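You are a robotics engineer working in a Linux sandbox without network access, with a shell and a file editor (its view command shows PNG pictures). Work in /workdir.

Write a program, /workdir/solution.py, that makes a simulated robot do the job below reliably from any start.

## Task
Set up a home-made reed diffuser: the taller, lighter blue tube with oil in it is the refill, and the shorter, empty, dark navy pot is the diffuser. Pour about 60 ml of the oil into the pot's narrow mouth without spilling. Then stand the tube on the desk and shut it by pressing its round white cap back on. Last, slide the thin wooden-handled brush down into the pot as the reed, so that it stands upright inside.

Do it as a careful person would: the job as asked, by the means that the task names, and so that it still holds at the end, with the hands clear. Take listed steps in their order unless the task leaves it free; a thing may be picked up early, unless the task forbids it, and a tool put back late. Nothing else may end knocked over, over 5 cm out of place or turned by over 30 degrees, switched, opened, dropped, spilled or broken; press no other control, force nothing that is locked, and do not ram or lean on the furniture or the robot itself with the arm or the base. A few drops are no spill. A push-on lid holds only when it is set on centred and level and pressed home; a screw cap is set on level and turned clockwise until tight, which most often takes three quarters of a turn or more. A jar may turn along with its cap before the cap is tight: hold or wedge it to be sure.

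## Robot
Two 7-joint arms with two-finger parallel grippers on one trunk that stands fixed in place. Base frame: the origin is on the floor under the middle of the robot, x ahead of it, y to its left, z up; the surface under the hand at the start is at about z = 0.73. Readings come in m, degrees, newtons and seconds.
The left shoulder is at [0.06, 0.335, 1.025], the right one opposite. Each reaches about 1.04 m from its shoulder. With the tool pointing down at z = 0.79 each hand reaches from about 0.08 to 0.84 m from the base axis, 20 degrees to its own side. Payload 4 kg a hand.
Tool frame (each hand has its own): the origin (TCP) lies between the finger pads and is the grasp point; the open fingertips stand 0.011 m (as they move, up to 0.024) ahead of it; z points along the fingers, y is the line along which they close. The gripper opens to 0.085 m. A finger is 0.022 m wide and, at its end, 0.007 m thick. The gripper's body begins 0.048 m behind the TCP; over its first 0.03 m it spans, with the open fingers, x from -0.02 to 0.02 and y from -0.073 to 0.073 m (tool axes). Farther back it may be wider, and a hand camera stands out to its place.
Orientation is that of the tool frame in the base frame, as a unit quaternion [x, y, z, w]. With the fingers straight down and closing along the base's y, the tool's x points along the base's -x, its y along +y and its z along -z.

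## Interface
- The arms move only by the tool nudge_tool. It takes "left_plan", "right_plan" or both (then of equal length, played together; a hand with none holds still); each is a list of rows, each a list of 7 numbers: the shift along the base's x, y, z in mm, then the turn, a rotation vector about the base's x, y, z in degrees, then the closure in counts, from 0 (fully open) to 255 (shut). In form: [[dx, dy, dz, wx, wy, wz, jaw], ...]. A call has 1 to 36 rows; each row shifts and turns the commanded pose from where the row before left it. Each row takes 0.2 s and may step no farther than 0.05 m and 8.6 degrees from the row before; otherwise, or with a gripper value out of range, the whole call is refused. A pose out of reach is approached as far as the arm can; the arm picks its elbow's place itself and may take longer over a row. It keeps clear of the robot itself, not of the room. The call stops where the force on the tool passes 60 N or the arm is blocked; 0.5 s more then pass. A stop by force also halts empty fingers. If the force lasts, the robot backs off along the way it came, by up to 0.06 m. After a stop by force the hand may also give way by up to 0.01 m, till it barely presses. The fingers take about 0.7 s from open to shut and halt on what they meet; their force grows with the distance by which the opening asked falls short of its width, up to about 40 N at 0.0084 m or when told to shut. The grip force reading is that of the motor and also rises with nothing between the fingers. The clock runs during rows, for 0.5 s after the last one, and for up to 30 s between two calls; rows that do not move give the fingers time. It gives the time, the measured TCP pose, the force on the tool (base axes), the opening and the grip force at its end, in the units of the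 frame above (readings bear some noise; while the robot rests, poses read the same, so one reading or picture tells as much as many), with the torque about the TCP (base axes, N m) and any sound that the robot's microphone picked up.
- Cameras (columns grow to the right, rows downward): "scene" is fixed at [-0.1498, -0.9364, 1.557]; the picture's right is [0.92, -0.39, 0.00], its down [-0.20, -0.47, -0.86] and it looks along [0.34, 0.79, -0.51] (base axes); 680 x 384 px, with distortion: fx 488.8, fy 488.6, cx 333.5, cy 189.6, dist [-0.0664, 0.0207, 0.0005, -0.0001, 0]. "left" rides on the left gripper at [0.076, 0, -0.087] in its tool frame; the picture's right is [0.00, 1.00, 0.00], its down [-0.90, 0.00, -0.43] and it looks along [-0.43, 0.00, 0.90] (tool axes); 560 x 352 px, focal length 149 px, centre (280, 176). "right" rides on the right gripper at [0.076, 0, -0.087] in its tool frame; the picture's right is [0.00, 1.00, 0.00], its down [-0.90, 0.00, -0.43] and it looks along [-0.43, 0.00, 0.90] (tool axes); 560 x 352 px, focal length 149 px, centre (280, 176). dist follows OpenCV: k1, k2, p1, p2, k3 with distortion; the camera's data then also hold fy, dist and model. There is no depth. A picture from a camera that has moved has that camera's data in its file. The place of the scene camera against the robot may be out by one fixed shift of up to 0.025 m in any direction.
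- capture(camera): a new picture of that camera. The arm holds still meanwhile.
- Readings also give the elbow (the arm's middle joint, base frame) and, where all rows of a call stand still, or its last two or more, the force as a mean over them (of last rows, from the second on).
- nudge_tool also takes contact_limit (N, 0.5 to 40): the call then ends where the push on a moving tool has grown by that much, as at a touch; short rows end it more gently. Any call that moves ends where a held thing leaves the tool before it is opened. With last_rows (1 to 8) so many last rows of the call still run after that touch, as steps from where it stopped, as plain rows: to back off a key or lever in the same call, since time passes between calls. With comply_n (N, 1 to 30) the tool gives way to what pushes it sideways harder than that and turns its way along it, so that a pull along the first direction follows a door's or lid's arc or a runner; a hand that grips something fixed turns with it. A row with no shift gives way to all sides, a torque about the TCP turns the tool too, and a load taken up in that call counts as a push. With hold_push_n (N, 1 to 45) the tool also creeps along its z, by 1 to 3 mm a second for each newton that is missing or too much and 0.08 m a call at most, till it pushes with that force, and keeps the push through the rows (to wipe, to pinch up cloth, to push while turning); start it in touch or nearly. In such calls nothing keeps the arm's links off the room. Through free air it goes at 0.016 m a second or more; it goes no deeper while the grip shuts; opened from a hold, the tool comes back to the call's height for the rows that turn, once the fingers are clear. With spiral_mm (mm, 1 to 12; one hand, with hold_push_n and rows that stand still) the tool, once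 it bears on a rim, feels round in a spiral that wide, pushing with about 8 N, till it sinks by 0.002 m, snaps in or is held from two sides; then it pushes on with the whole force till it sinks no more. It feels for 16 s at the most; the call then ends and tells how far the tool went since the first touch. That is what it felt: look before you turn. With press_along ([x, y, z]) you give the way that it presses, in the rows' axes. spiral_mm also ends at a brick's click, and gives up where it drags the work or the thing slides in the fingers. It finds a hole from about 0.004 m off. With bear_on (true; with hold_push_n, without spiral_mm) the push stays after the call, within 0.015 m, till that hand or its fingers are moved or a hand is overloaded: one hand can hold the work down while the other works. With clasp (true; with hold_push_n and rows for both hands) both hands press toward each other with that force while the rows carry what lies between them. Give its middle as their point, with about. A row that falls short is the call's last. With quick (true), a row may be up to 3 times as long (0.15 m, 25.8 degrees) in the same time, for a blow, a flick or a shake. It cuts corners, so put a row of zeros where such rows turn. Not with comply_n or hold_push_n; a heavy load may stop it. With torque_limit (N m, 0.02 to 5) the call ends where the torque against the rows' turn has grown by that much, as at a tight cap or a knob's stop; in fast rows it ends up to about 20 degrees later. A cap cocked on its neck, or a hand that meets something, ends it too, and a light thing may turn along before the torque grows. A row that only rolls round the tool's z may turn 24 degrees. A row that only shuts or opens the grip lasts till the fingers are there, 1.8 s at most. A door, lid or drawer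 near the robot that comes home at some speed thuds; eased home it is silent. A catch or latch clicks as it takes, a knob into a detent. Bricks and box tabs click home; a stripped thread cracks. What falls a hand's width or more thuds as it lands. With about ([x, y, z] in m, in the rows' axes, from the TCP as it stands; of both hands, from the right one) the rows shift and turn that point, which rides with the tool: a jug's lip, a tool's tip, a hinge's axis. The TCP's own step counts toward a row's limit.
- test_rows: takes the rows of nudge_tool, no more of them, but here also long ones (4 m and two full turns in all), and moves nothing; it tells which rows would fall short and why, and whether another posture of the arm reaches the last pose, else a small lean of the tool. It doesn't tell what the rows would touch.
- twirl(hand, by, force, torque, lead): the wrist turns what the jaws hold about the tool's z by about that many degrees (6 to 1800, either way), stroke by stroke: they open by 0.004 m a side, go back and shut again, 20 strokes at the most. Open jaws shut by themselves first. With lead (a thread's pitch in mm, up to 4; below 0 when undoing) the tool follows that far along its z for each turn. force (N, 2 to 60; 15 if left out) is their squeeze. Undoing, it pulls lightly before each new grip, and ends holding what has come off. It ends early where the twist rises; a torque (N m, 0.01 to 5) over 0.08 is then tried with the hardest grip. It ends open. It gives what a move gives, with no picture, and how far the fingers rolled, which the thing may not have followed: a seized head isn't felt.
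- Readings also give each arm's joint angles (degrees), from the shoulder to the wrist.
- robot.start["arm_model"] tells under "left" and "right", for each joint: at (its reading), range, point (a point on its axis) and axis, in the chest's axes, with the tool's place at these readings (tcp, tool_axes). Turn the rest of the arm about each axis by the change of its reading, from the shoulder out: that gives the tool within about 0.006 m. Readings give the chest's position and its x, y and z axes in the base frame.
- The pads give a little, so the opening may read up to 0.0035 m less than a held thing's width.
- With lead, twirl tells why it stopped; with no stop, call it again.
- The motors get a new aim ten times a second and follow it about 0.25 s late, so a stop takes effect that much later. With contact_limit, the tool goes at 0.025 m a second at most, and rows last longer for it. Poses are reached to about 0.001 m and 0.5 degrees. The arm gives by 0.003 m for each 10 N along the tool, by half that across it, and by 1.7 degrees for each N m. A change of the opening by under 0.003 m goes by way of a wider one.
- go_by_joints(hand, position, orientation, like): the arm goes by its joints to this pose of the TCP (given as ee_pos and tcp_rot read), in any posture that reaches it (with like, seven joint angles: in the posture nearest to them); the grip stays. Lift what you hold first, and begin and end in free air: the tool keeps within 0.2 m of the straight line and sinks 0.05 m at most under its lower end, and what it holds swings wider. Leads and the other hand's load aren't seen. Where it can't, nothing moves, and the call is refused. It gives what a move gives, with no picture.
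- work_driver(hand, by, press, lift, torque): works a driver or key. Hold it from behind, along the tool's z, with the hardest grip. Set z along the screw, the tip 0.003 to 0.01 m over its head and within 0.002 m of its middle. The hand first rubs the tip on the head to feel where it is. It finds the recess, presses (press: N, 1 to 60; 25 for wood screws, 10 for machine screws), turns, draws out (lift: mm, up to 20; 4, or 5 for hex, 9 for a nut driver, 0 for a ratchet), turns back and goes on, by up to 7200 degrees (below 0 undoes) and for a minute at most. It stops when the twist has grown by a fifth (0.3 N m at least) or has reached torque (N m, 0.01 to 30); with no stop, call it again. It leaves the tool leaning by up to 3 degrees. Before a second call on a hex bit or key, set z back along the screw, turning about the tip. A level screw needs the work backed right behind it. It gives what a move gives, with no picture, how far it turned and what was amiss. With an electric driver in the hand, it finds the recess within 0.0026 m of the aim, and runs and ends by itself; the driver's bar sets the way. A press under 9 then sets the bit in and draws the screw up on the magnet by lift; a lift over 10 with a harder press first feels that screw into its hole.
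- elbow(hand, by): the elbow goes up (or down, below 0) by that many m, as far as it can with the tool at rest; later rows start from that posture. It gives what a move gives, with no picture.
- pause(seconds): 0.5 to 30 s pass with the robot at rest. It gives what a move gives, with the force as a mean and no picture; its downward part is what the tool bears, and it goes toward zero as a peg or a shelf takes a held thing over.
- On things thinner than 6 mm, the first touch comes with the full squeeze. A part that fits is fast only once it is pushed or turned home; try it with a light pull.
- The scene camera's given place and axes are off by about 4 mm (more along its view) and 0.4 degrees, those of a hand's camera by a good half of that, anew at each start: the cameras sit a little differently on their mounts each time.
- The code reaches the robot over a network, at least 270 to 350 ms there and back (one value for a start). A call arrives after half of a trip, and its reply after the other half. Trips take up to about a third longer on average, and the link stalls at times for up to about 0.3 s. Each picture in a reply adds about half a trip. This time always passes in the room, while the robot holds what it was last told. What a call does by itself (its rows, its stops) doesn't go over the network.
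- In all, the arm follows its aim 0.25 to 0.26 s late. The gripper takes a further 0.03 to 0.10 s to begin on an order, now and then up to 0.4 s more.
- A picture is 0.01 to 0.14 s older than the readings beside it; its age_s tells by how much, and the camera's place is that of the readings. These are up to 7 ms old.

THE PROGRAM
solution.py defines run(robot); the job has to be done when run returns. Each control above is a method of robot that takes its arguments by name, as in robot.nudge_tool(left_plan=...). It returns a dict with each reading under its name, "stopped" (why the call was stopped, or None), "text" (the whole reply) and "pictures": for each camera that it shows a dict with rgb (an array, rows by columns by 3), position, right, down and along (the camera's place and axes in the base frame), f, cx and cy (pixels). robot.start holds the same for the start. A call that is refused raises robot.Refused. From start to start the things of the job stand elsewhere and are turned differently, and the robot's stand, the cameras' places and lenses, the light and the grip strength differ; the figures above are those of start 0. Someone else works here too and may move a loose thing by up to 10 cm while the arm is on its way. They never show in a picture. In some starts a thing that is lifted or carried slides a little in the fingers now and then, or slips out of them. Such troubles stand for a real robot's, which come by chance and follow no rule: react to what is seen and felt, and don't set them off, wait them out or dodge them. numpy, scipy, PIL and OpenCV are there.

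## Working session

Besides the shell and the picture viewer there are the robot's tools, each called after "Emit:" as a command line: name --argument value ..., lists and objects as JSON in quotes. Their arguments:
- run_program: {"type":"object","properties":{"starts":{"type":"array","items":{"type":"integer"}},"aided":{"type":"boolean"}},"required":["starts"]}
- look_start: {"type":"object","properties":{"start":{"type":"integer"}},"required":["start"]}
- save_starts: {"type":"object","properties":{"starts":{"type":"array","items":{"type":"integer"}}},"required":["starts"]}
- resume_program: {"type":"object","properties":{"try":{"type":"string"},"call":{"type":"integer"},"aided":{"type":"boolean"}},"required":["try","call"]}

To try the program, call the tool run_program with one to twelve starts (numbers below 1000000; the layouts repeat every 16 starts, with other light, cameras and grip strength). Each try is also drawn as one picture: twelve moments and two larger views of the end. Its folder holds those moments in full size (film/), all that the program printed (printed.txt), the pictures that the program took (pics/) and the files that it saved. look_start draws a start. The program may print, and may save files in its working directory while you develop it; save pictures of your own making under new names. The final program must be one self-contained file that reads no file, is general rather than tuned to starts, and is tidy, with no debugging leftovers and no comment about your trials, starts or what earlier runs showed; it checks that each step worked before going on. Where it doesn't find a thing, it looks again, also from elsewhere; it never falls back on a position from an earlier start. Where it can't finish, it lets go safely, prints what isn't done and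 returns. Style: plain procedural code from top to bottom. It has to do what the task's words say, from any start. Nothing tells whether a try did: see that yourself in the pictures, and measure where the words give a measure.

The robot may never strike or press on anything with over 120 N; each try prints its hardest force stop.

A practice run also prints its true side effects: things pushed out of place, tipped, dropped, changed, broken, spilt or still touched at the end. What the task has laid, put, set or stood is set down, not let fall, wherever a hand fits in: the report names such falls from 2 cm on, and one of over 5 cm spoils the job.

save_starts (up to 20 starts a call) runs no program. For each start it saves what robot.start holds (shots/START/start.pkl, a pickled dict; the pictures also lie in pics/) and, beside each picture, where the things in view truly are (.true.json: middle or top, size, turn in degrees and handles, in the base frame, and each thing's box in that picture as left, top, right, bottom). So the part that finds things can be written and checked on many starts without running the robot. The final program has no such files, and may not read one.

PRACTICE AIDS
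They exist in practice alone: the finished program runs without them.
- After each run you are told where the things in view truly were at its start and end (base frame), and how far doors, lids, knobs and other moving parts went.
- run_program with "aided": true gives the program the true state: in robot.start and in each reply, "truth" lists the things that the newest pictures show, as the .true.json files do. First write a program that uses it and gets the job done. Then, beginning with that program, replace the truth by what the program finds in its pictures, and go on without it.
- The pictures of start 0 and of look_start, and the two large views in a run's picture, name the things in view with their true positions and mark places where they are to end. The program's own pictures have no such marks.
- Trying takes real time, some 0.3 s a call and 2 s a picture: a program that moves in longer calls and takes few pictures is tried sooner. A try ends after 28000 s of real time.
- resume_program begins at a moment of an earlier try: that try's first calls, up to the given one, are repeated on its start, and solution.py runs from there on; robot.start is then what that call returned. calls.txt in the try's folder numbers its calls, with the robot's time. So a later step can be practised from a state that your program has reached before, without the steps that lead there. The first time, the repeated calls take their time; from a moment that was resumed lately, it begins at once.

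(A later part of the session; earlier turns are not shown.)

```bash
cd /workdir && wc -l dev/p1.py dev/p2.py dev/p3.py && cat dev/p3.py
```

```text
  406 dev/p1.py
  267 dev/p2.py
  588 dev/p3.py
 1261 total


# ---------------------------------------------------------------- taking hold and letting go

def approach(grasp):
    """The poses that lead to a grasp: high up, above all things, just short of it, and the grasp."""
    short = shifted(grasp, -0.055 * tool_axes(grasp)[:, 2])
    return [np.r_[above(short, HIGH), grasp[3], max(grasp[4], 60)], at_height(short, CLEAR), short, grasp]


def squeezing(job):
    """Whether something keeps the fingers from closing as far as asked."""
    return reading(job, "grip_width") > OPEN * (1 - job.jaw[job.hand] / 255) + 0.0015


def take(job, name, point):
    """Shuts the fingers on a thing whose outline has its origin at point, and notes how it lies in them."""
    for opening in SQUEEZES[name]:
        set_jaw(job, opening)
        if squeezing(job):
            break
    here = pose_now(job)
    offset = (point - here[:3]) @ tool_now(job)
    job.load = SimpleNamespace(name=name, rests=[(point, here[3])], first=(offset, here[4]), offset=offset,
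                               pitch=here[4])
    if not holding(job):
        raise Trouble(f"the fingers missed the {name}")


def holding(job):
    least, most = WIDTHS[job.load.name]
    return squeezing(job) and least < reading(job, "grip_width") < most


def load_axes(job):
    """The held thing's own ahead, left and up, in the tool frame."""
    return tool_axes(np.array([0, 0, 0, 0, job.load.pitch])).T


def load_place(job):
    return reading(job, "ee_pos") + tool_now(job) @ job.load.offset


def measure_load(job, pic):
    """Measures how the held thing lies in the fingers now, as it may slide. Tells whether it was made out.

    The load's offset is where its outline is in the tool frame; its pitch is that of the tool at which it
    is level as it was on the desk.
    """
    load = job.load
    fit = {"tube": fit_held_tube, "cap": fit_held_cap, "brush": fit_held_brush}[load.name]
    values, support = fit(pic, load_place(job), pic.tool @ load_axes(job))
    if support < (0.7 if load.name == "cap" else 0.6):
        return False
    load.offset = load.offset + load_axes(job) @ values[:3]
    load.pitch -= values[3]
    return True


def check_load(job):
    """Makes sure that the thing is still held well. Returns the picture."""
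    load = job.load
    if not holding(job):
        raise Trouble(f"the {load.name} is not in the fingers")
    pic = look(job)
    made_out = measure_load(job, pic)
    slip = np.linalg.norm(load.offset - load.first[0]), abs(load.pitch - load.first[1])
    if not made_out or np.any(np.greater(slip, PLAY[load.name])):
        raise Trouble(f"the {load.name} has slipped in the fingers")
    return pic


def lower_load(job, place, heading):
    """Brings the held thing over a place and lowers it gently onto the desk; a drooping brush is pressed flat."""
    load, here = job.load, pose_now(job)
    rest, force = pose_for(place, heading, load.pitch, load.offset), 8 if load.name == "brush" else 3
    lift = TURNING if here[4] < load.pitch - 45 else LIFT[load.name]
    over = shifted(rest, (lift if np.linalg.norm((place - load_place(job))[:2]) > 0.01 else 0.006) * UP)
    over[2] = max(over[2], here[2] + 0.004)
    move(job, at_height(here, over[2] - DESK), speed=0.06)
    move(job, over, speed=0.08)
    touched = over[2] > rest[2] + 0.015 and feel(job, shifted(rest, 0.012 * UP), 0.025, force)
    touched = touched or feel(job, shifted(rest, -0.015 * UP), 0.008, force)
    measure_load(job, look(job))
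    if not touched or load_place(job)[2] > place[2] + 0.004:
        raise Trouble(f"the {load.name} did not get down to the desk")


def rest_below(job):
    """The resting place straight below the held thing, and the hand's heading."""
    return np.r_[load_place(job)[:2], job.load.rests[0][0][2]], pose_now(job)[3]


def put_down(job):
    """Sets the held thing down at the first of its resting places that it gets to, or else straight below.

    A tube that has slid down to the desk is stood right there.
    """
    load = job.load
    if load.name == "tube" and load_place(job)[2] < rest_below(job)[0][2] + 0.004:
        load.rests.insert(0, rest_below(job))
    for rest in load.rests:
        try:
            lower_load(job, *rest)
            return
        except Trouble:
            if not holding(job):
                raise
    lower_load(job, *rest_below(job))


def let_go(job):
    name, job.load = job.load.name, None
    set_jaw(job, OPENING[name])


def withdraw(job):
    """Draws the empty hand back, as far as the arm can, and up."""
    high, _, short, here = approach(pose_now(job))
    if here[2] < DESK + CLEAR - 0.01:
        glide(job, [short], 0.05, 25)
    here = pose_now(job)
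    glide(job, [at_height(here, max(here[2] - DESK, CLEAR)), np.r_[here[:2], high[2:]]], 0.12, 25)
    set_jaw(job, OPEN)


# ---------------------------------------------------------------- pouring

def tilt_for(kept):
    """The tilt at which the tube can keep just so many ml."""
    tilts, bore = np.arange(0, 90, 0.1), BORE["tube"]
    across = span(bore, bore / 100)
    depths = HEIGHT["tube"] - FLOOR - np.outer(np.tan(np.radians(tilts)), bore - across)
    volumes = np.maximum(depths, 0) @ (2 * np.sqrt(np.abs(bore ** 2 - across ** 2))) * bore / 100 * 1e6
    return np.interp(-kept, -volumes, tilts)


def pouring_pose(mouth, heading, tilt, load, back=0.004):
    """The pose that holds the tilted tube with its lip low over the pot, so far back from the mouth's middle."""
    angle, ahead = np.radians(tilt), level(heading)
    height = max(0.009 + 0.022 / max(np.tan(angle), 0.7), CARRY + HEIGHT["tube"] * np.cos(angle) - HEIGHT["pot"])
    rim = mouth + height * UP - back * ahead - RADIUS["tube"] * (np.cos(angle) * ahead - np.sin(angle) * UP)
    return pose_for(rim, heading, load.pitch + tilt, load.offset)


def carrying_pose(place, heading, load):
    return pose_for(above(place, CARRY + HEIGHT["tube"]), heading, load.pitch, load.offset)


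def beside(pot, heading):
    """Where the tube is tilted and righted."""
    return above(pot, 0) - 0.1 * level(heading)


def tube_grasp(place, heading):
    return pose_for(above(place, HEIGHT["tube"] - TUBE_GRIP), heading, TUBE_PITCH)


def place_for_tube(job):
    """A bare spot near the tube's own that leaves the hand room at the other things."""
    tube = above(job.places["tube"], 0)
    spots = tube + grid(span(0.1, 0.01), span(0.1, 0.01), [0])
    costs = np.linalg.norm(spots - tube, axis=1) ** 2 * np.where(bare_share(job, spots) < 1, 1000, 0.1)
    costs += 0.003 * (1 - bare_share(job, spots, radius=0.07))
    for name in job.places.keys() & {"pot", "cap"}:
        costs += np.maximum(0.14 - np.linalg.norm(spots[:, :2] - job.places[name], axis=1), 0) ** 2
    if "brush" in job.places:
        grasp, balls = brush_grasp(job.places["brush"], 100), hand_balls(OPENING["brush"])
        centres = grasp[:3] + balls[:, :3] @ tool_axes(grasp).T
        rooms = [(distances(centres, [(x, y, RADIUS["cap"], 0.15)]) - balls[:, 3]).min() for x, y, _ in spots]
        costs += 3 * np.maximum(0.035 - np.array(rooms), 0) ** 2
    return spots[costs.argmin()]


def ways_to_pour(job, spot):
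    """The ways to take the tube from the side, pour from it and stand it on the spot."""
    pot, axis = job.places["pot"], tool_axes(np.array([0, 0, 0, 0, TUBE_PITCH]))[2]
    load = SimpleNamespace(offset=TUBE_GRIP * axis, pitch=TUBE_PITCH)
    loaded = np.vstack([hand_balls(0.05), [(*((TUBE_GRIP - depth) * axis), RADIUS["tube"])
                                           for depth in np.linspace(0, HEIGHT["tube"] - 0.02, 5)]])
    for heading in span(135, 15):
        reach, leave = approach(tube_grasp(job.places["tube"], heading)), approach(tube_grasp(spot, heading))
        cost = sum(crowding(job, path, hand_balls(OPEN), {"tube"}) for path in (reach, leave))
        for toward in heading + span(90, 22.5):
            carry = [carrying_pose(place, turn, load) for place, turn
                     in ((job.places["tube"], heading), (beside(pot, toward), toward), (spot, heading))]
            tip = [carry[1], *(pouring_pose(above(pot, HEIGHT["pot"]), toward, tilt, load) for tilt in (38, 78))]
            yield SimpleNamespace(
                path=[*reach, *tip, *carry[1:], *leave[:1:-1]], heading=heading, toward=toward,
                cost=cost + crowding(job, carry, loaded, {"tube"}) + crowding(job, tip, loaded, {"tube", "pot"})
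                + 4 * (1 - bare_share(job, np.linspace(spot, beside(pot, toward), 5)).mean()))


def carry_tube(job, place, heading):
    """Carries the tube upright in short legs; after each, sees that it is still held and the pot has stayed."""
    start, end = np.r_[load_place(job)[:2], pose_now(job)[3]], np.r_[place[:2], heading]
    end[2] = start[2] + (heading - start[2] + 180) % 360 - 180
    for station in np.linspace(start, end, int(np.linalg.norm((end - start)[:2]) / 0.08) + 2)[1:]:
        creep(job, carrying_pose(station, station[2], job.load))
        pic = check_load(job)
        mouth = project(pic, above(job.places["pot"], HEIGHT["pot"] - 0.01) + 0.6 * RADIUS["pot"] * spokes(12))
        lip = project(pic, load_place(job) + RADIUS["tube"] * level_axes(pic)[:, 0])
        in_view = np.all((mouth > 0) & (mouth < [2 * pic.centre[0], lip[1]]))
        if in_view and pixels(pic.dark, mouth).mean() < 0.4:
            raise Trouble("the pot is not where it was")


def oil_in_tube(job, pic):
    return measure_oil(pic, "tube", load_place(job), pic.tool @ load_axes(job))


def tilt_now(job):
    return pose_now(job)[4] - job.load.pitch


def tilt_tube(job, mouth, heading, tilt, seconds, **lip):
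    """Tilts the tube about its lip, which stays over the pot."""
    tilts = np.linspace(tilt_now(job), tilt, 6)
    move(job, *(pouring_pose(mouth, heading, tilt, job.load, **lip) for tilt in tilts[1:]),
         speed=0.025, turning=max(np.ptp(tilts) / seconds, 0.8))


def tip_out(job, heading):
    """Tilts the tube by stages until it can hold only what it is to keep, and rights it again.

    Returns how many ml have gone over by now, by the tilt and by the levels in the pot and in the tube.
    """
    mouth, dry = above(job.places["pot"], HEIGHT["pot"]), tilt_for(job.oil) - 8
    try:
        move(job, pouring_pose(mouth, heading, dry - 8, job.load, back=0.052), speed=0.04, turning=10)
        mouth = measure_top(check_load(job), "pot", mouth)
        move(job, pouring_pose(mouth, heading, dry, job.load), speed=0.03, turning=8)
        check_load(job)
        for tilt in tilt_for(job.oil + np.array([1 / 3, 2 / 3, 0.9, 1, 1, 1]) * (job.keep - job.oil)):
            if tilt_now(job) < tilt - 0.5:
                tilt_tube(job, mouth, heading, tilt, 5)
                mouth = measure_top(check_load(job), "pot", mouth)
        order(job, "pause", seconds=3)
        tilt_tube(job, mouth, heading, dry + 12, 2.5, back=0.016)
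        order(job, "pause", seconds=2)
        pic = look(job)
    finally:
        if tilt_now(job) > dry + 2:
            tilt_tube(job, mouth, heading, dry, 2, back=0.012)
        move(job, carrying_pose(beside(mouth, heading), heading, job.load), speed=0.04, turning=12)
    in_pot = measure_oil(pic, "pot", measure_top(pic, "pot", mouth), level_axes(pic))
    in_tube = oil_in_tube(job, check_load(job))
    if in_pot is None and in_tube is None:
        raise Trouble("the oil could not be made out")
    amounts = [job.oil - job.keep - CLING, in_pot, None if in_tube is None else job.oil - in_tube]
    return np.median([amount for amount in amounts if amount is not None])


def pour_oil(job):
    survey(job, "tube", "pot")
    if job.oil is None:
        job.spot = place_for_tube(job)
    way = set_out(job, list(ways_to_pour(job, job.spot)))
    move(job, way.path[1])
    look_again(job, "tube")
    rim = above(job.places["tube"], HEIGHT["tube"])
    for stage in (2, 3):
        creep(job, approach(tube_grasp(rim, way.heading))[stage])
        rim = measure_top(look(job), "tube", rim)
    take(job, "tube", rim)
    pic = check_load(job)
    job.load.rests.insert(0, (np.r_[job.spot[:2], load_place(job)[2]], way.heading))
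    if job.oil is None:
        job.oil = oil_in_tube(job, pic)
        if job.oil is None:
            raise Trouble("the oil could not be made out")
        job.keep = job.oil - DOSE - CLING
    move(job, shifted(pose_now(job), CARRY * UP), speed=0.04)
    check_load(job)
    for _ in range(3):
        if job.poured < DOSE - 4:
            carry_tube(job, beside(job.places["pot"], way.toward), way.toward)
            job.poured = tip_out(job, way.toward)
            job.keep = max(job.keep - (DOSE - job.poured), job.oil - DOSE - 12)
    if job.poured < DOSE - 8:
        raise Trouble("too little oil has come out")
    carry_tube(job, job.spot, way.heading)
    put_down(job)
    let_go(job)


# ---------------------------------------------------------------- capping

def cap_grasp(cap, heading, pitch, height=0.012):
    return pose_for(above(cap, height), heading, pitch, (0, 0, 0.013))


def camera_over(place, heading, height=CLEAR):
    """The pose, fingers down, from which the camera looks straight down on a place."""
    return pose_for(above(place, height), heading, 90, (0.076, 0, 0))


def ways_to_cap(job):
    """The ways to take the cap from above and set it on the tube."""
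    tube = job.places["tube"]
    for heading, pitch in grid(np.arange(-180, 180, 15), [90, 75, 60]):
        reach = approach(cap_grasp(job.places["cap"], heading, pitch))
        press = approach(shifted(cap_grasp(tube, heading, pitch), (HEIGHT["tube"] - CAP_SEAT) * UP))
        yield SimpleNamespace(
            path=[*reach, reach[1], camera_over(tube, heading), *press[2:]], heading=heading, pitch=pitch,
            cost=crowding(job, reach, hand_balls(OPENING["cap"]), {"cap"}) + (90 - pitch) / 10
            + crowding(job, press, hand_balls(OPENING["cap"]), {"cap", "tube"}))


def ways_to_turn(job):
    """The ways to rock the hand to and fro over the cap."""
    cap = job.places["cap"]
    for heading in np.arange(-180, 180, 15):
        path = [*approach(cap_grasp(cap, heading, 90)), *(cap_grasp(cap, heading, pitch) for pitch in (40, 85, 130))]
        yield SimpleNamespace(path=path, heading=heading, pitch=90,
                              cost=crowding(job, path, hand_balls(OPENING["cap"]), {"cap"}))


def reach_cap(job, way):
    """Brings the open fingers round the cap. Returns the middle of its upper face."""
    set_jaw(job, OPENING["cap"])
    move(job, way.path[1])
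    job.views.append(look_again(job, "cap"))
    top = above(job.places["cap"], HEIGHT["cap"])
    creep(job, *approach(cap_grasp(top, way.heading, way.pitch))[2:])
    return top


def turn_cap_over(job):
    """Turns the cap over by two quarter turns, standing it on its edge in between."""
    way = set_out(job, list(ways_to_turn(job)))
    place = reach_cap(job, way)
    for start, end in ((0.015, RADIUS["cap"]), (RADIUS["cap"], 0.015)):
        creep(job, cap_grasp(place, way.heading, 85, start), cap_grasp(place, way.heading, 40, start))
        set_jaw(job, 0)
        try:
            move(job, *(cap_grasp(place, way.heading, pitch, 0.04) for pitch in (40, 85, 130)), speed=0.04)
            feel(job, cap_grasp(place, way.heading, 130, end - 0.004), 0.008)
        finally:
            set_jaw(job, OPENING["cap"])
        place = place - 0.008 * level(way.heading)
    creep(job, cap_grasp(place, way.heading, 90, 0.04))


def seat_cap(job, rim, heading):
    """Lowers the cap, centred and level, until it sinks over the rim; if it lands on the rim, tries next to it."""
    load = job.load
    for shift in [np.zeros(3), np.zeros(3), *(0.0018 * spokes(6))]:
        move(job, pose_for(rim + shift + (HEIGHT["cap"] + 0.014) * UP, heading, load.pitch, load.offset), speed=0.05)
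        check_load(job)
        on_rim = pose_for(rim + shift + HEIGHT["cap"] * UP, heading, load.pitch, load.offset)
        for height, gain in ((0.009, 1), (0.006, 1 / 2), (0.003, 1 / 3)):
            move(job, shifted(pose_now(job), shortfall(job, on_rim) * [gain, gain, 1] + height * UP), speed=0.02)
        below = shifted(pose_now(job), (shortfall(job, on_rim)[2] - CAP_SEAT - 0.006) * UP)
        if (feel(job, below, 0.004) and shortfall(job, on_rim)[2] > CAP_SEAT / 2) or "snap" in job.heard:
            return
        move(job, shifted(pose_now(job), 0.012 * UP), speed=0.02)
    raise Trouble("the cap does not go onto the tube")


def press_cap(job, rim, heading):
    """Presses on the middle of the seated cap with the shut fingertips."""
    top = pose_for(rim + (HEIGHT["cap"] - CAP_SEAT) * UP, heading, 90, (0, 0, 0.024))
    move(job, shifted(pose_now(job), 0.025 * UP), shifted(top, 0.014 * UP), speed=0.04)
    set_jaw(job, 0)
    if not feel(job, shifted(top, -0.01 * UP), 0.006):
        raise Trouble("the cap is not on the tube")
    order(job, "nudge_tool", **{f"{job.hand}_plan": [[0] * 6 + [job.jaw[job.hand]]] * 12}, hold_push_n=30)
    move(job, shifted(top, 0.025 * UP), speed=0.03)


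def tug_cap(job, cap, grasp):
    """Takes the cap again and lifts it a little: it is fast if the tube's weight hangs on it."""
    set_jaw(job, OPENING["cap"])
    creep(job, shifted(grasp, 0.025 * UP), grasp)
    set_jaw(job, 0)
    job.load = cap
    move(job, shifted(grasp, 0.005 * UP), speed=0.01)
    order(job, "pause", seconds=3)
    if reading(job, "mean force")[2] > -0.7:
        raise Trouble("the cap does not hold")
    feel(job, shifted(grasp, -0.005 * UP), 0.006)
    let_go(job)


def cap_tube(job):
    survey(job, "cap", "tube")
    way = set_out(job, list(ways_to_cap(job)))
    top = reach_cap(job, way)
    if not any(shows_print(pic, top) for pic in job.views):
        withdraw(job)
        turn_cap_over(job)
        raise Trouble("the cap lay upside down and had to be turned over")
    grasp = pose_now(job)
    take(job, "cap", top)
    move(job, shifted(grasp, 0.03 * UP), speed=0.04)
    check_load(job)
    move(job, *approach(grasp)[2:0:-1])
    move(job, camera_over(job.places["tube"], way.heading))
    rim = measure_top(check_load(job), "tube", above(job.places["tube"], HEIGHT["tube"]))
    job.heard = ""
    seat_cap(job, rim, way.heading)
    cap, grasp = job.load, pose_now(job)
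    let_go(job)
    press_cap(job, rim, way.heading)
    if "snap" not in job.heard:
        tug_cap(job, cap, grasp)
    job.loose = ["pot", "brush"]
    del job.places["cap"]


# ---------------------------------------------------------------- the reed

def brush_grasp(brush, pitch, station=BRUSH_GRIP, turn=0):
    """A grasp so far from the brush's middle; unless it is turned round, with the camera over the bristles."""
    return pose_for(above(brush, BRUSH_AXIS) + station * level(brush[2]), brush[2] + turn, pitch, (0, 0, 0.021))


def reed_pose(tip, heading, lean, load):
    """The pose that holds the brush with the tip of its handle at a point, leaning toward the hand."""
    axis = np.cos(np.radians(lean)) * UP - np.sin(np.radians(lean)) * level(heading)
    return pose_for(tip + BRUSH_HALF * axis, heading, load.pitch - 90 - lean, load.offset)


def ways_to_reed(job):
    """The ways to take the brush from above, turn it upright and lower it into the pot."""
    brush, pot = job.places["brush"], job.places["pot"]
    for pitch in (90, 95, 100, 105, 110):
        reach = approach(brush_grasp(brush, pitch))
        load = SimpleNamespace(offset=(above(brush, BRUSH_AXIS) - reach[-1][:3]) @ tool_axes(reach[-1]), pitch=pitch)
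        cost = crowding(job, reach, hand_balls(OPENING["brush"]), {"brush"}) + ((pitch - 98) / 8) ** 2
        for heading in span(135, 15):
            leave = approach(reed_pose(above(pot, FLOOR), heading, REED_LEAN, load))
            lower = [at_height(leave[-1], TURNING), *leave[::-1]]
            beneath = np.linspace(above(brush, 0), above(pot, 0) - 0.15 * level(heading), 6)
            yield SimpleNamespace(
                path=[*reach, reach[1], camera_over(pot, heading), *lower], heading=heading, grip=(pitch,),
                cost=cost + crowding(job, lower, hand_balls(OPEN), {"brush", "pot"})
                + 3 * (1 - bare_share(job, beneath[1:]).mean()))


def tightness(job, brush):
    """A cost that grows as the hand lacks room to take the brush at its ferrule."""
    return crowding(job, approach(brush_grasp(brush, 95)), hand_balls(OPENING["brush"]), {"brush"})


def place_for_brush(job):
    """A bare place near the brush's own where the hand has room to take it."""
    changes = grid(span(0.18, 0.03), span(0.18, 0.03), span(90, 45))
    places = job.places["brush"] + changes
    spots = above(places, 0) + span(0.09, 0.03)[:, None, None] * level(places[:, 2])
    costs = np.linalg.norm(changes * [5, 5, 0.005], axis=1) - 100 * bare_share(job, spots, "brush", 0.045).mean(0)
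    return places[np.argmin(costs + [3 * tightness(job, place) for place in places])]


def ways_to_free(job, aim):
    """The ways to take the brush anywhere along its length, best not where it was tried before, and lay it down."""
    for grip in grid([45, 60, 75, 90, 105], span(0.075, 0.025), [0, 180]):
        pitch, station, _ = grip
        reach, leave = (approach(brush_grasp(place, *grip)) for place in (job.places["brush"], aim))
        cost = sum(crowding(job, path, hand_balls(OPENING["brush"]), {"brush"}) for path in (reach, leave))
        yield SimpleNamespace(
            path=[*reach, reach[0], *leave], grip=grip,
            cost=cost + abs(pitch - 90) / 20 + 70 * abs(station - BRUSH_GRIP) + 4 * job.stations.count(station))


def take_brush(job, way):
    """Feels for the desk with a finger on either side of the brush, and takes it."""
    set_jaw(job, OPENING["brush"])
    move(job, way.path[1])
    look_again(job, "brush")
    creep(job, approach(brush_grasp(job.places["brush"], *way.grip))[2])
    look_again(job, "brush")
    grasp = brush_grasp(job.places["brush"], *way.grip)
    creep(job, shifted(grasp, 0.012 * UP))
    if not feel(job, shifted(grasp, -0.01 * UP), speed=0.006):
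        raise Trouble("the fingers did not meet the desk beside the brush")
    grasp[2] = pose_now(job)[2] + 0.002
    move(job, grasp, speed=0.01)
    take(job, "brush", above(job.places["brush"], BRUSH_AXIS))


def free_brush(job):
    """Moves a brush that lies too near other things to where there is room to take it properly."""
    aim = place_for_brush(job)
    way = set_out(job, list(ways_to_free(job, aim)))
    job.stations.append(way.grip[1])
    take_brush(job, way)
    job.load.rests.insert(0, (above(aim, BRUSH_AXIS), way.path[-1][3]))
    get_clear(job)


def check_handle(job):
    """Makes sure that the brush is held well and does not droop, which would shorten its handle in the picture."""
    pic = check_load(job)
    droop = np.radians(max(5, 107 - job.load.pitch)) * (BRUSH_HALF + BRUSH_GRIP)
    tips = grid([-BRUSH_HALF], span(0.012, 0.002), [-droop])
    if sample(pic, pic.wood, load_place(job) + tips @ (pic.tool @ load_axes(job)).T).max() < 0.5:
        raise Trouble("the brush droops in the fingers")


def check_entry(pic, mouth, heading):
    """Makes sure that the held handle shows in the pot's mouth and is hidden by its near wall."""
    opening = mouth + np.vstack([0.006 * spokes(6), 0.014 * spokes(12)])
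    wall = mouth - RADIUS["pot"] * level(heading) - np.linspace(0.01, 0.03, 5)[:, None] * UP
    if sample(pic, pic.wood, opening).mean() < 0.1 or sample(pic, pic.blue, wall).mean() < 0.4:
        raise Trouble("the brush has missed the pot")


def lower_reed(job, mouth, heading):
    """Turns the brush upright, slides it into the pot, and stands it on the floor, leaning toward the rim."""
    load, entry = job.load, mouth + 0.02 * UP - 0.006 * level(heading)
    move(job, at_height(pose_now(job), TURNING - 0.05), at_height(reed_pose(entry, heading, 0, load), TURNING))
    check_load(job)
    creep(job, reed_pose(entry, heading, 0, load))
    check_handle(job)
    creep(job, reed_pose(entry - 0.06 * UP, heading, 0, load))
    foot = above(mouth, FLOOR) - 0.011 * level(heading)
    inside = [reed_pose(above(entry, FLOOR + 0.025), heading, 0, load),
              reed_pose(foot + 0.012 * UP, heading, REED_LEAN, load)]
    if not (glide(job, inside, 0.02, 12, contact_limit=1) or feel(job, shifted(inside[1], -0.024 * UP), 0.006, 1)):
        raise Trouble("the brush did not meet the pot's floor")
    check_entry(look(job), mouth, heading)


def insert_brush(job):
    survey(job, "brush", "pot")
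    if tightness(job, job.places["brush"]) > 12:
        free_brush(job)
        survey(job, "brush", "pot")
    way = set_out(job, list(ways_to_reed(job)))
    take_brush(job, way)
    grasp = pose_now(job)
    move(job, shifted(grasp, 0.03 * UP), speed=0.04)
    check_handle(job)
    move(job, *approach(grasp)[2:0:-1])
    move(job, camera_over(job.places["pot"], way.heading))
    mouth = measure_top(check_load(job), "pot", above(job.places["pot"], HEIGHT["pot"]))
    lower_reed(job, mouth, way.heading)
    let_go(job)


def stand_reed(job):
    attempt(job, insert_brush, "bringing the brush to the pot")
    get_clear(job)
    survey(job, "pot")
    if not reed_stands(job.views, job.places["pot"]):
        raise Trouble("the brush does not stand in the pot")


# ---------------------------------------------------------------- the job

def attempt(job, action, title):
    """Carries out the action and tells whether it worked."""
    try:
        action(job)
    except (Trouble, job.robot.Refused) as trouble:
        print(f"While {title}: {trouble}.")
        return False
    return True


def get_clear(job):
    """Sets down what is still held, lets go and withdraws, as far as each of these works."""
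    if job.load and holding(job):
        measure_load(job, look(job))
        attempt(job, put_down, "getting clear")
    if job.load:
        attempt(job, let_go, "getting clear")
    attempt(job, withdraw, "getting clear")


def run(robot):
    job = SimpleNamespace(robot=robot, now=robot.start, arms=robot.start["arm_model"], hand="right", heard="",
                          jaw={"left": 0, "right": 0}, loose=["tube", "pot", "cap", "brush"], places={},
                          views=[], clutter=None, load=None, spot=None, oil=None, keep=None, poured=0,
                          stations=[])
    steps = [(pour_oil, "pouring the oil and standing the tube on the desk"), (cap_tube, "capping the tube"),
             (stand_reed, "standing the brush in the pot")]
    for index, (step, title) in enumerate(steps):
        for _ in range(ATTEMPTS):
            done = attempt(job, step, title)
            get_clear(job)
            if done:
                break
        else:
            print("Not done:", "; ".join(title for _, title in steps[index:]))
            return
```

```bash
cd /workdir && cat dev/p1.py
```

```text
"""Sets up a reed diffuser: pours 60 ml from the tube into the pot, caps the tube, stands the brush in the pot.

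Everything is found with the two hand cameras. A pose of a hand is (x, y, z, heading, pitch): the fingers
close along a level line, the camera is on top or leads along the heading, and the tool points down by pitch.
"""
from types import SimpleNamespace

import cv2
import numpy as np
from scipy.ndimage import binary_dilation, binary_opening, distance_transform_edt, label, map_coordinates
from scipy.optimize import least_squares
from scipy.spatial.transform import Rotation

# The desk and the sizes of the things, in metres.
DESK = 0.73
RADIUS = {"tube": 0.0239, "pot": 0.0254, "cap": 0.0275}
HEIGHT = {"tube": 0.135, "pot": 0.110, "cap": 0.022}
BORE = {"tube": 0.021, "pot": 0.0225}
FLOOR = 0.006
BRUSH_HALF = 0.098
BRUSH_AXIS = 0.005
CAP_SEAT = 0.0075  # how far the cap sinks over the tube's rim

# The least contrast of their edges in a picture, the desk being 1.
CONTRAST = {"tube": 0.08, "pot": 0.06, "cap": 0.04, "oil": 0.04}

# The robot.
SIDE = {"left": 1, "right": -1}
OPEN = 0.085
MAST = (-0.05, 0, 0.05, 2)  # x, y, radius, height
TRUNK = [MAST, (0.06, 0.335, 0.06, 2), (0.06, -0.335, 0.06, 2)]

# How the job is done. Heights count from the desk, angles are in degrees.
DOSE = 60  # ml
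CLING = 3.5  # ml that stay in the tube above the level of its lip
ATTEMPTS = 12  # at each step
VIEWPOINTS = [(0.36, 0.17, 0), (0.54, 0.3, 0), (0.33, 0.42, 30), (0.52, 0.16, 30)]  # x, y, heading of the left hand
HIGH = 0.37  # where the arms swing freely
TURNING = 0.335  # where the brush is turned upright
CLEAR = 0.195  # where the fingers pass over all things
CARRY = 0.047  # the tube's foot while it is carried
TUBE_GRIP = 0.062  # below its rim
TUBE_PITCH = 30
BRUSH_GRIP = 0.056  # from its middle to the ferrule, whose flat sides give the best hold
REED_LEAN = 3  # just enough to rest against the pot's rim

# For each thing that is taken: the opening of the fingers before, the openings asked in turn until they meet it
# (a hard squeeze would shoot the brush out of them), the widths that they may read on it, how far it may slide
# and turn in them, and how high it is lifted to be brought back.
OPENING = {"tube": OPEN, "cap": 0.075, "brush": 0.039}
SQUEEZES = {"tube": [0], "cap": [0], "brush": [0.013, 0.009, 0.004]}
WIDTHS = {"tube": (0.042, 0.052), "cap": (0.05, 0.06), "brush": (0.006, 0.022)}
PLAY = {"tube": (0.02, 15), "cap": (0.011, 8), "brush": (0.012, 8)}
LIFT = {"tube": CARRY, "cap": CLEAR - 0.025, "brush": CLEAR - 0.025}

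# The grid of the map of clutter.
CORNER = np.array([0.15, -0.6, DESK])
CELL = 0.01

UP = np.array([0.0, 0.0, 1.0])


class Trouble(Exception):
    """A step did not work out and has to be begun again."""


# ---------------------------------------------------------------- geometry

def level(heading):
    """The level unit vector(s) along a heading in degrees."""
    angle = np.radians(heading)
    return np.stack([np.cos(angle), np.sin(angle), np.zeros_like(angle)], -1)


def above(place, height):
    """The point(s) so high over a place on the desk."""
    xy = np.asarray(place, float)[..., :2]
    return np.concatenate([xy, np.full_like(xy[..., :1], DESK + height)], -1)


def unit(vector):
    return vector / np.maximum(np.linalg.norm(vector, axis=-1, keepdims=True), 1e-12)


def grid(*axes):
    """All combinations of the given values, one to a row."""
    return np.stack(np.meshgrid(*axes, indexing="ij"), -1).reshape(-1, len(axes))


def span(half, step):
    return np.arange(-half, half + step / 2, step)


def spokes(count):
    """Level unit vectors all round."""
    return level(np.arange(count) * 360 / count)


def tool_axes(poses):
    """The tool's axes, as columns, at each pose."""
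    ahead, pitch = level(poses[..., 3]), np.radians(poses[..., 4:])
    x, z = ahead * np.sin(pitch) + UP * np.cos(pitch), ahead * np.cos(pitch) - UP * np.sin(pitch)
    return np.stack([x, np.cross(z, x), z], -1)


def pose_for(point, heading, pitch, offset=(0, 0, 0)):
    """The pose at which what lies at offset from the TCP (tool axes) comes to the point."""
    pose = np.r_[point, heading, pitch]
    return shifted(pose, -tool_axes(pose) @ offset)


def shifted(pose, shift):
    return np.r_[pose[:3] + shift, pose[3:]]


def at_height(pose, height):
    return np.r_[above(pose, height), pose[3:]]


def along_path(path, marks, stations):
    """The poses at the stations on a path whose own poses lie at the marks."""
    return np.stack([np.interp(stations, marks, column) for column in np.transpose(path)], -1)


# ---------------------------------------------------------------- pictures

def bare_desk(grey, white):
    """Where a picture shows the desk itself: white, smooth and part of a wide area."""
    slope = np.hypot(*np.gradient(np.log(cv2.GaussianBlur(grey, (0, 0), 0.8) + 0.02)))
    smooth = binary_opening(white & (slope < 0.03), iterations=2)
    areas = label(smooth)[0]
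    wide = smooth & (np.bincount(areas.ravel())[areas] > 1500)
    return binary_dilation(wide, iterations=3, mask=white & (grey > 0.7))


def prepare(raw, tool):
    """A picture in colours relative to the white desk, with the camera's pose and the tool's axes."""
    rgb = raw["rgb"].astype(np.float32)
    upper = rgb[:len(rgb) * 4 // 7].reshape(-1, 3)
    light = upper.sum(1)
    low, high = np.percentile(light, [75, 90])
    rgb = cv2.GaussianBlur(rgb / np.median(upper[(light >= low) & (light <= high)], 0), (0, 0), 0.6)
    red, green, blue = np.moveaxis(rgb, 2, 0)
    warmth = (red - blue) / (red + blue + 0.1)
    grey = rgb.mean(2)
    neutral = (warmth > np.where(grey > 0.85, -0.06, -0.02)) & (warmth < 0.075)
    white = (grey > 0.5) & neutral & (np.abs(2 * green - red - blue) < 0.1)
    return SimpleNamespace(
        rgb=rgb, grey=grey, warmth=warmth, white=white * 1.0, bare=bare_desk(grey, white) * 1.0,
        blue=np.clip(-warmth / 0.08 - 0.4, 0, 1) * (grey < 0.8),
        dark=np.clip((0.78 - grey) / 0.2, 0, 1) * np.clip(1.5 - warmth / 0.03, 0, 1),
        wood=np.clip(warmth / 0.07 - 0.6, 0, 1),
        ink=cv2.morphologyEx(grey, cv2.MORPH_BLACKHAT, np.ones((5, 5))),
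        eye=np.array(raw["position"]), axes=np.array([raw["right"], raw["down"], raw["along"]]),
        f=raw["f"], centre=np.array([raw["cx"], raw["cy"]]) - 0.5, tool=tool)


def project(pic, points):
    seen = (points - pic.eye) @ pic.axes.T
    return seen[..., :2] / np.maximum(seen[..., 2:], 1e-4) * pic.f + pic.centre


def pixels(layer, uv):
    return map_coordinates(layer, [uv[..., 1], uv[..., 0]], order=1)


def contrasts(pic, uv, other):
    """How much the colours differ between the pixels."""
    return np.linalg.norm([pixels(pic.rgb[..., c], uv) - pixels(pic.rgb[..., c], other) for c in range(3)], axis=0)


def sample(pic, layer, points):
    """What a layer of the picture shows at points of the room; 0 outside the picture."""
    return pixels(layer, project(pic, points))


# ---------------------------------------------------------------- measuring by outlines

def arc(radius, half=176):
    """Points and tangents of a level circle, within half degrees of straight ahead."""
    rays = level(np.linspace(-half, half, 44))
    return np.array([radius * rays, np.cross(UP, rays)])


def outline_of(name):
    """Points and tangents of the edges of the cap's top or of a vessel's rim."""
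    if name == "cap":
        return arc(RADIUS[name])
    half = 120 if name == "pot" else 176
    return np.concatenate([arc(RADIUS[name], half), arc(BORE[name], half)], 1)


def edges_near(pic, uv, normals, reach):
    """The strongest edge within reach (pixels) along each normal, and its contrast."""
    steps = span(reach, 0.125)
    line, half = uv[:, None] + normals[:, None] * steps[:, None], 0.75 * normals[:, None]
    contrast = contrasts(pic, line + half, line - half)
    peaks, middle = np.zeros_like(contrast), contrast[:, 1:-1]
    peaks[:, 1:-1] = middle * ((middle >= contrast[:, :-2]) & (middle >= contrast[:, 2:]))
    near = np.abs(steps - steps[peaks.argmax(1), None]) <= 1
    top = np.maximum(contrast - 0.85 * peaks.max(1, keepdims=True), 0) * near + 1e-9
    return uv + normals * (top @ steps / top.sum(1))[:, None], peaks.max(1)


def fit_outline(pic, outline, origin, axes, leeway, contrast):
    """Fits an outline that is expected at origin, in the given axes, to the edges in the picture.

    It may shift along the three axes and tip about the second (degrees) by about leeway. Returns
    these four values and the share of the outline that then lies on edges of the given contrast.
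    """
    def drawn(values, points=outline[0]):
        turn = Rotation.from_rotvec(values[..., 3:] * [0, 1, 0], degrees=True).as_matrix()
        return project(pic, origin + (values[..., None, :3] + points @ np.swapaxes(turn, -1, -2)) @ axes.T)

    def misses(values, edges, normals):
        return ((drawn(values) - edges) * normals).sum(1)

    def refined(values):
        for reach in (3, 2, 1.5):
            uv = drawn(values)
            normals = unit(drawn(values, outline[0] + 1e-4 * outline[1]) - uv)[:, ::-1] * [1, -1]
            edges, strengths = edges_near(pic, uv, normals, reach)
            weights = np.minimum(strengths / contrast, 1)
            values = least_squares(lambda v: np.r_[misses(v, edges, normals) * weights, 0.5 * v / leeway],
                                   values, x_scale=leeway, loss="cauchy", f_scale=reach / 4).x
        return values, np.mean(weights / (1 + (misses(values, edges, normals) / 0.8) ** 4))

    leeway = np.maximum(leeway, 1e-6)
    slopes = np.linalg.norm(np.gradient(pic.rgb, axis=(0, 1)), axis=(0, 3))
    edginess = cv2.GaussianBlur(np.tanh(slopes / 0.06), (0, 0), 1.0)
    steps = np.array([0.0015, 0.0015, 0.002, 4])
    counts = np.minimum(np.round(leeway / steps), 30).astype(int)
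    trials = grid(*(np.arange(-n, n + 1) * half / max(n, 1) for n, half in zip(counts, leeway)))
    marks = np.concatenate([pixels(edginess, drawn(part)).mean(1) for part in np.array_split(trials, 8)])
    leads = [np.zeros(4)]
    while len(leads) < 7 and marks.max() > 0:
        leads.append(trials[marks.argmax()])
        marks[np.all(np.abs(trials - leads[-1]) < 1.5 * steps, 1)] = 0
    return max(map(refined, leads), key=lambda fit: fit[1])


def level_axes(pic):
    """Ahead, left and up, as the hand that took the picture is headed."""
    ahead = unit(np.cross(UP, pic.tool[:, 1]))
    return np.column_stack([ahead, np.cross(UP, ahead), UP])


def measure_top(pic, name, guess):
    """The middle of the rim or top of a thing that stands on the desk, near the guess."""
    axes = level_axes(pic)
    values, support = fit_outline(pic, outline_of(name), guess, axes, (0.011, 0.011, 0.006, 0), CONTRAST[name])
    top = guess + axes @ values[:3]
    outer = fit_outline(pic, arc(RADIUS[name], 100), top, axes, (0, 0, 0, 0), CONTRAST[name])[1]
    if (support < 0.6 and outer < 0.85) or np.any(np.abs(values[:3]) > [0.014, 0.014, 0.009]):
        raise Trouble(f"the {name} is not where it was")
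    return top


def measure_oil(pic, name, rim, axes):
    """How many ml an upright vessel holds, by where the oil meets its far wall; None if that is not clear."""
    middle = (HEIGHT[name] - FLOOR) / 2
    values, support = fit_outline(pic, arc(BORE[name], 70), rim - (middle + 0.005) * axes[:, 2], axes,
                                  (0, 0, middle - 0.005, 0), CONTRAST["oil"])
    return 1e6 * np.pi * BORE[name] ** 2 * (middle - 0.005 + values[2]) if support > 0.6 else None


def fit_held_tube(pic, rim, axes):
    """Like fit_outline, for the rim of a tube that may have slid far down between the fingers."""
    fits = []
    for drop in (0, 0.034):
        values, support = fit_outline(pic, outline_of("tube"), rim - drop * axes[:, 2], axes,
                                      (0.012, 0.005, 0.018, 8), CONTRAST["tube"])
        fits.append((values - [0, 0, drop, 0], support))
    return max(fits, key=lambda fit: fit[1])


def fit_held_cap(pic, top, axes):
    """Like fit_outline, for a cap that may have tipped: its top, and its lower edge where the camera sees that."""
    outline = outline_of("cap")
    if (pic.eye - top) @ axes[:, 0] > 2 * RADIUS["cap"]:
        points, tangents = arc(RADIUS["cap"], 60)[:, ::3]
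        outline = np.concatenate([outline, [points - HEIGHT["cap"] * UP, tangents]], 1)
    return fit_outline(pic, outline, top, axes, (0.012, 0.005, 0.009, 24), CONTRAST["cap"])


def fit_held_brush(pic, middle, axes):
    """Like fit_outline, for a brush that may have slid lengthwise: finds the grey between wood and bristles."""
    shifts = grid(span(0.02, 0.0005), span(0.003, 0.0015), [0.003])

    def warmth(first, last):
        points = shifts[:, None] + grid(np.arange(first, last), [0], [0]) / 1000
        return sample(pic, pic.warmth, middle + points @ axes.T).mean(1)

    marks = np.minimum(warmth(48, 56), warmth(74, 90)) - warmth(57, 73)
    return np.r_[shifts[marks.argmax(), 0], 0, 0, 0], marks.max() / 0.1


# ---------------------------------------------------------------- finding things on the desk

def vessel_scores(pic, name, places):
    """How much the picture looks as if the tube or the pot stood at each place."""
    radius, height = RADIUS[name], HEIGHT[name]
    foot = above(places, 0)[:, None]
    away = unit((foot - pic.eye) * [1, 1, 0]) * radius
    aside = np.cross(UP, away)
    axis = foot + np.linspace(0.1, 1, 6)[:, None] * height * UP
    top = axis[:, -1:]
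    inside = np.concatenate([axis + 0.7 * aside, axis - 0.7 * aside, top + 0.85 * radius * spokes(10),
                             foot - 0.6 * away], 1)
    outside = np.concatenate([axis[:, 1::2] + 1.5 * aside, axis[:, 1::2] - 1.5 * aside, top + 1.35 * away,
                              top + away + aside, top + away - aside, foot - 1.6 * away], 1)
    inside, outside = project(pic, inside), project(pic, outside)
    blueness = pixels(pic.blue, inside)
    red, green, blue = ((pixels(pic.rgb[..., c], inside) * blueness).sum(1) for c in range(3))
    hue = (green - red) / np.maximum(blue - red, 1e-6)
    fits = (hue > 0.2) & (hue < 0.75) if name == "tube" else np.abs(hue) < 0.2
    shape = sum(pixels(layer, inside).mean(1) - pixels(layer, outside).mean(1) for layer in (pic.blue, pic.dark))
    return shape / 2 * fits * np.minimum(blueness.mean(1) / 0.25, 1)


def cap_scores(pic, places):
    """How much each place looks like the cap: a white disc on the bare desk that is lighter than its edge."""
    top, ring = above(places, HEIGHT["cap"])[:, None], RADIUS["cap"] * spokes(20)
    inner, outer = sample(pic, pic.grey, top + 0.84 * ring), sample(pic, pic.grey, top + 1.13 * ring)
    edge = np.tanh((inner - outer) / (inner + 0.01) / 0.05).mean(1)
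    white = sample(pic, pic.white, top + 0.8 * ring).mean(1)
    around = sample(pic, pic.bare, top + 2.2 * ring).mean(1)
    return (np.maximum(edge, 0) * white * np.minimum(around / 0.45, 1)) ** 2


def shows_print(pic, top):
    """Whether the cap's upper face is the printed one."""
    middle = sample(pic, pic.ink, top + np.vstack([0.004 * spokes(5), 0.01 * spokes(10)]))
    return middle.mean() - np.median(sample(pic, pic.ink, top + 0.019 * spokes(10))) > 0.017


def brush_scores(pic, places):
    """How much each (x, y, heading of the bristles) looks like the brush: a wooden strip, a ferrule, dark bristles."""
    middle = above(places, BRUSH_AXIS)[:, None]
    along, aside = level(places[:, 2])[:, None], level(places[:, 2] + 90)[:, None]

    def mean(layer, stations, offsets):
        steps = grid(stations, offsets) / 1000
        return sample(pic, layer, middle + steps[:, :1] * along + steps[:, 1:] * aside).mean(1)

    handle = np.linspace(-92, 50, 10)
    lines = [mean(pic.wood, handle, [offset]) for offset in (-3, 0, 3)]
    wood = 0.7 * np.max(lines, 0) + 0.3 * np.mean(lines, 0) - mean(pic.wood, handle, [-13, 13])
    desk = np.minimum(mean(pic.white, handle[::2], [-22, 22]) / 0.7, 1)
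    tip = mean(pic.wood, [-95, -90], [0]) - mean(pic.wood, [-101, -106], [0])
    ferrule = mean(pic.wood, [46, 52], [-2, 2]) - mean(pic.wood, [59, 65], [-2, 2])
    bristles = mean(pic.grey, [80, 90], [-17, 17]) - mean(pic.grey, [78, 86, 94], [-5, 0, 5])
    return desk * wood * (0.6 + 0.18 * tip + 0.18 * ferrule + 0.24 * np.tanh(bristles / 0.2))


def reed_scores(pic, pot):
    """How much the picture shows a wooden handle that rises from the pot, for each way that it may lean."""
    headings, slopes, offsets = grid(np.arange(0, 360, 10), [0.1, 0.25, 0.4], [0.011, 0.019]).T[..., None]
    rays, rises = level(headings), np.linspace(0, 0.035, 8)[:, None]
    handle = above(pot, HEIGHT["pot"]) + offsets[..., None] * rays + rises * (UP + slopes[..., None] * rays)
    aside = 0.016 * unit(np.cross(UP, handle - pic.eye))
    uv, flanks = project(pic, handle), project(pic, handle + [aside, -aside])
    return (pixels(pic.wood, uv) * np.tanh(contrasts(pic, uv, flanks).min(0) / 0.12)).mean(1)


def reed_stands(pics, pot):
    """Whether three pictures agree that the brush stands in the pot."""
    return np.sort([reed_scores(pic, pot) for pic in pics], 0)[-3:].mean(0).max() > 0.58


def scores(pics, name, places):
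    """The score of each place in the two pictures that show the thing best."""
    marks = [brush_scores(pic, places) if name == "brush" else cap_scores(pic, places) if name == "cap"
             else vessel_scores(pic, name, places) for pic in pics]
    return np.sort(marks, 0)[-2:].mean(0)


def likely_places(pic, name, places, headings):
    """Those of the places that have about the thing's colour; for the brush, each with all the headings."""
    if name == "brush":
        points = above(places, BRUSH_AXIS)
        around = sample(pic, pic.white, points[:, None] + 0.024 * spokes(8)).mean(1)
        places = places[np.argsort(-sample(pic, pic.wood, points) * (around > 0.55))[:500]]
        return np.c_[np.repeat(places, len(headings), 0), np.tile(headings, len(places))]
    layer, height = (pic.white, HEIGHT[name]) if name == "cap" else (pic.blue, 0.9 * HEIGHT[name])
    share = sample(pic, layer, above(places, height)[:, None] + 0.8 * RADIUS[name] * spokes(4)).mean(1)
    return places[share >= (0.7 if name == "cap" else 0.2) * share.max()]


def search(pics, name, middle=(0.48, 0.0), half=(0.32, 0.6)):
    """The best place for a thing within a rectangle of the desk, and its score (about 1 at best).

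    Where the middle comes with a heading, the thing has to lie about that way.
    """
    field = grid(span(half[0], 0.004), span(half[1], 0.004)) + middle[:2]
    headings = middle[2] + span(18, 6) if len(middle) > 2 else np.arange(0, 360, 6)
    leads = []
    for pic in pics:
        places = likely_places(pic, name, field, headings)
        leads.extend(places[np.argsort(-scores([pic], name, places))[:12]])
    nudges = grid(span(0.004, 0.002), span(0.004, 0.002), *([span(3, 1.5)] if name == "brush" else []))
    for size in (1, 0.5, 0.25):
        places = np.vstack([lead + size * nudges for lead in leads])
        marks = scores(pics, name, places)
        leads = places[np.argsort(-marks)[:2]]
    return leads[0], marks.max()
```

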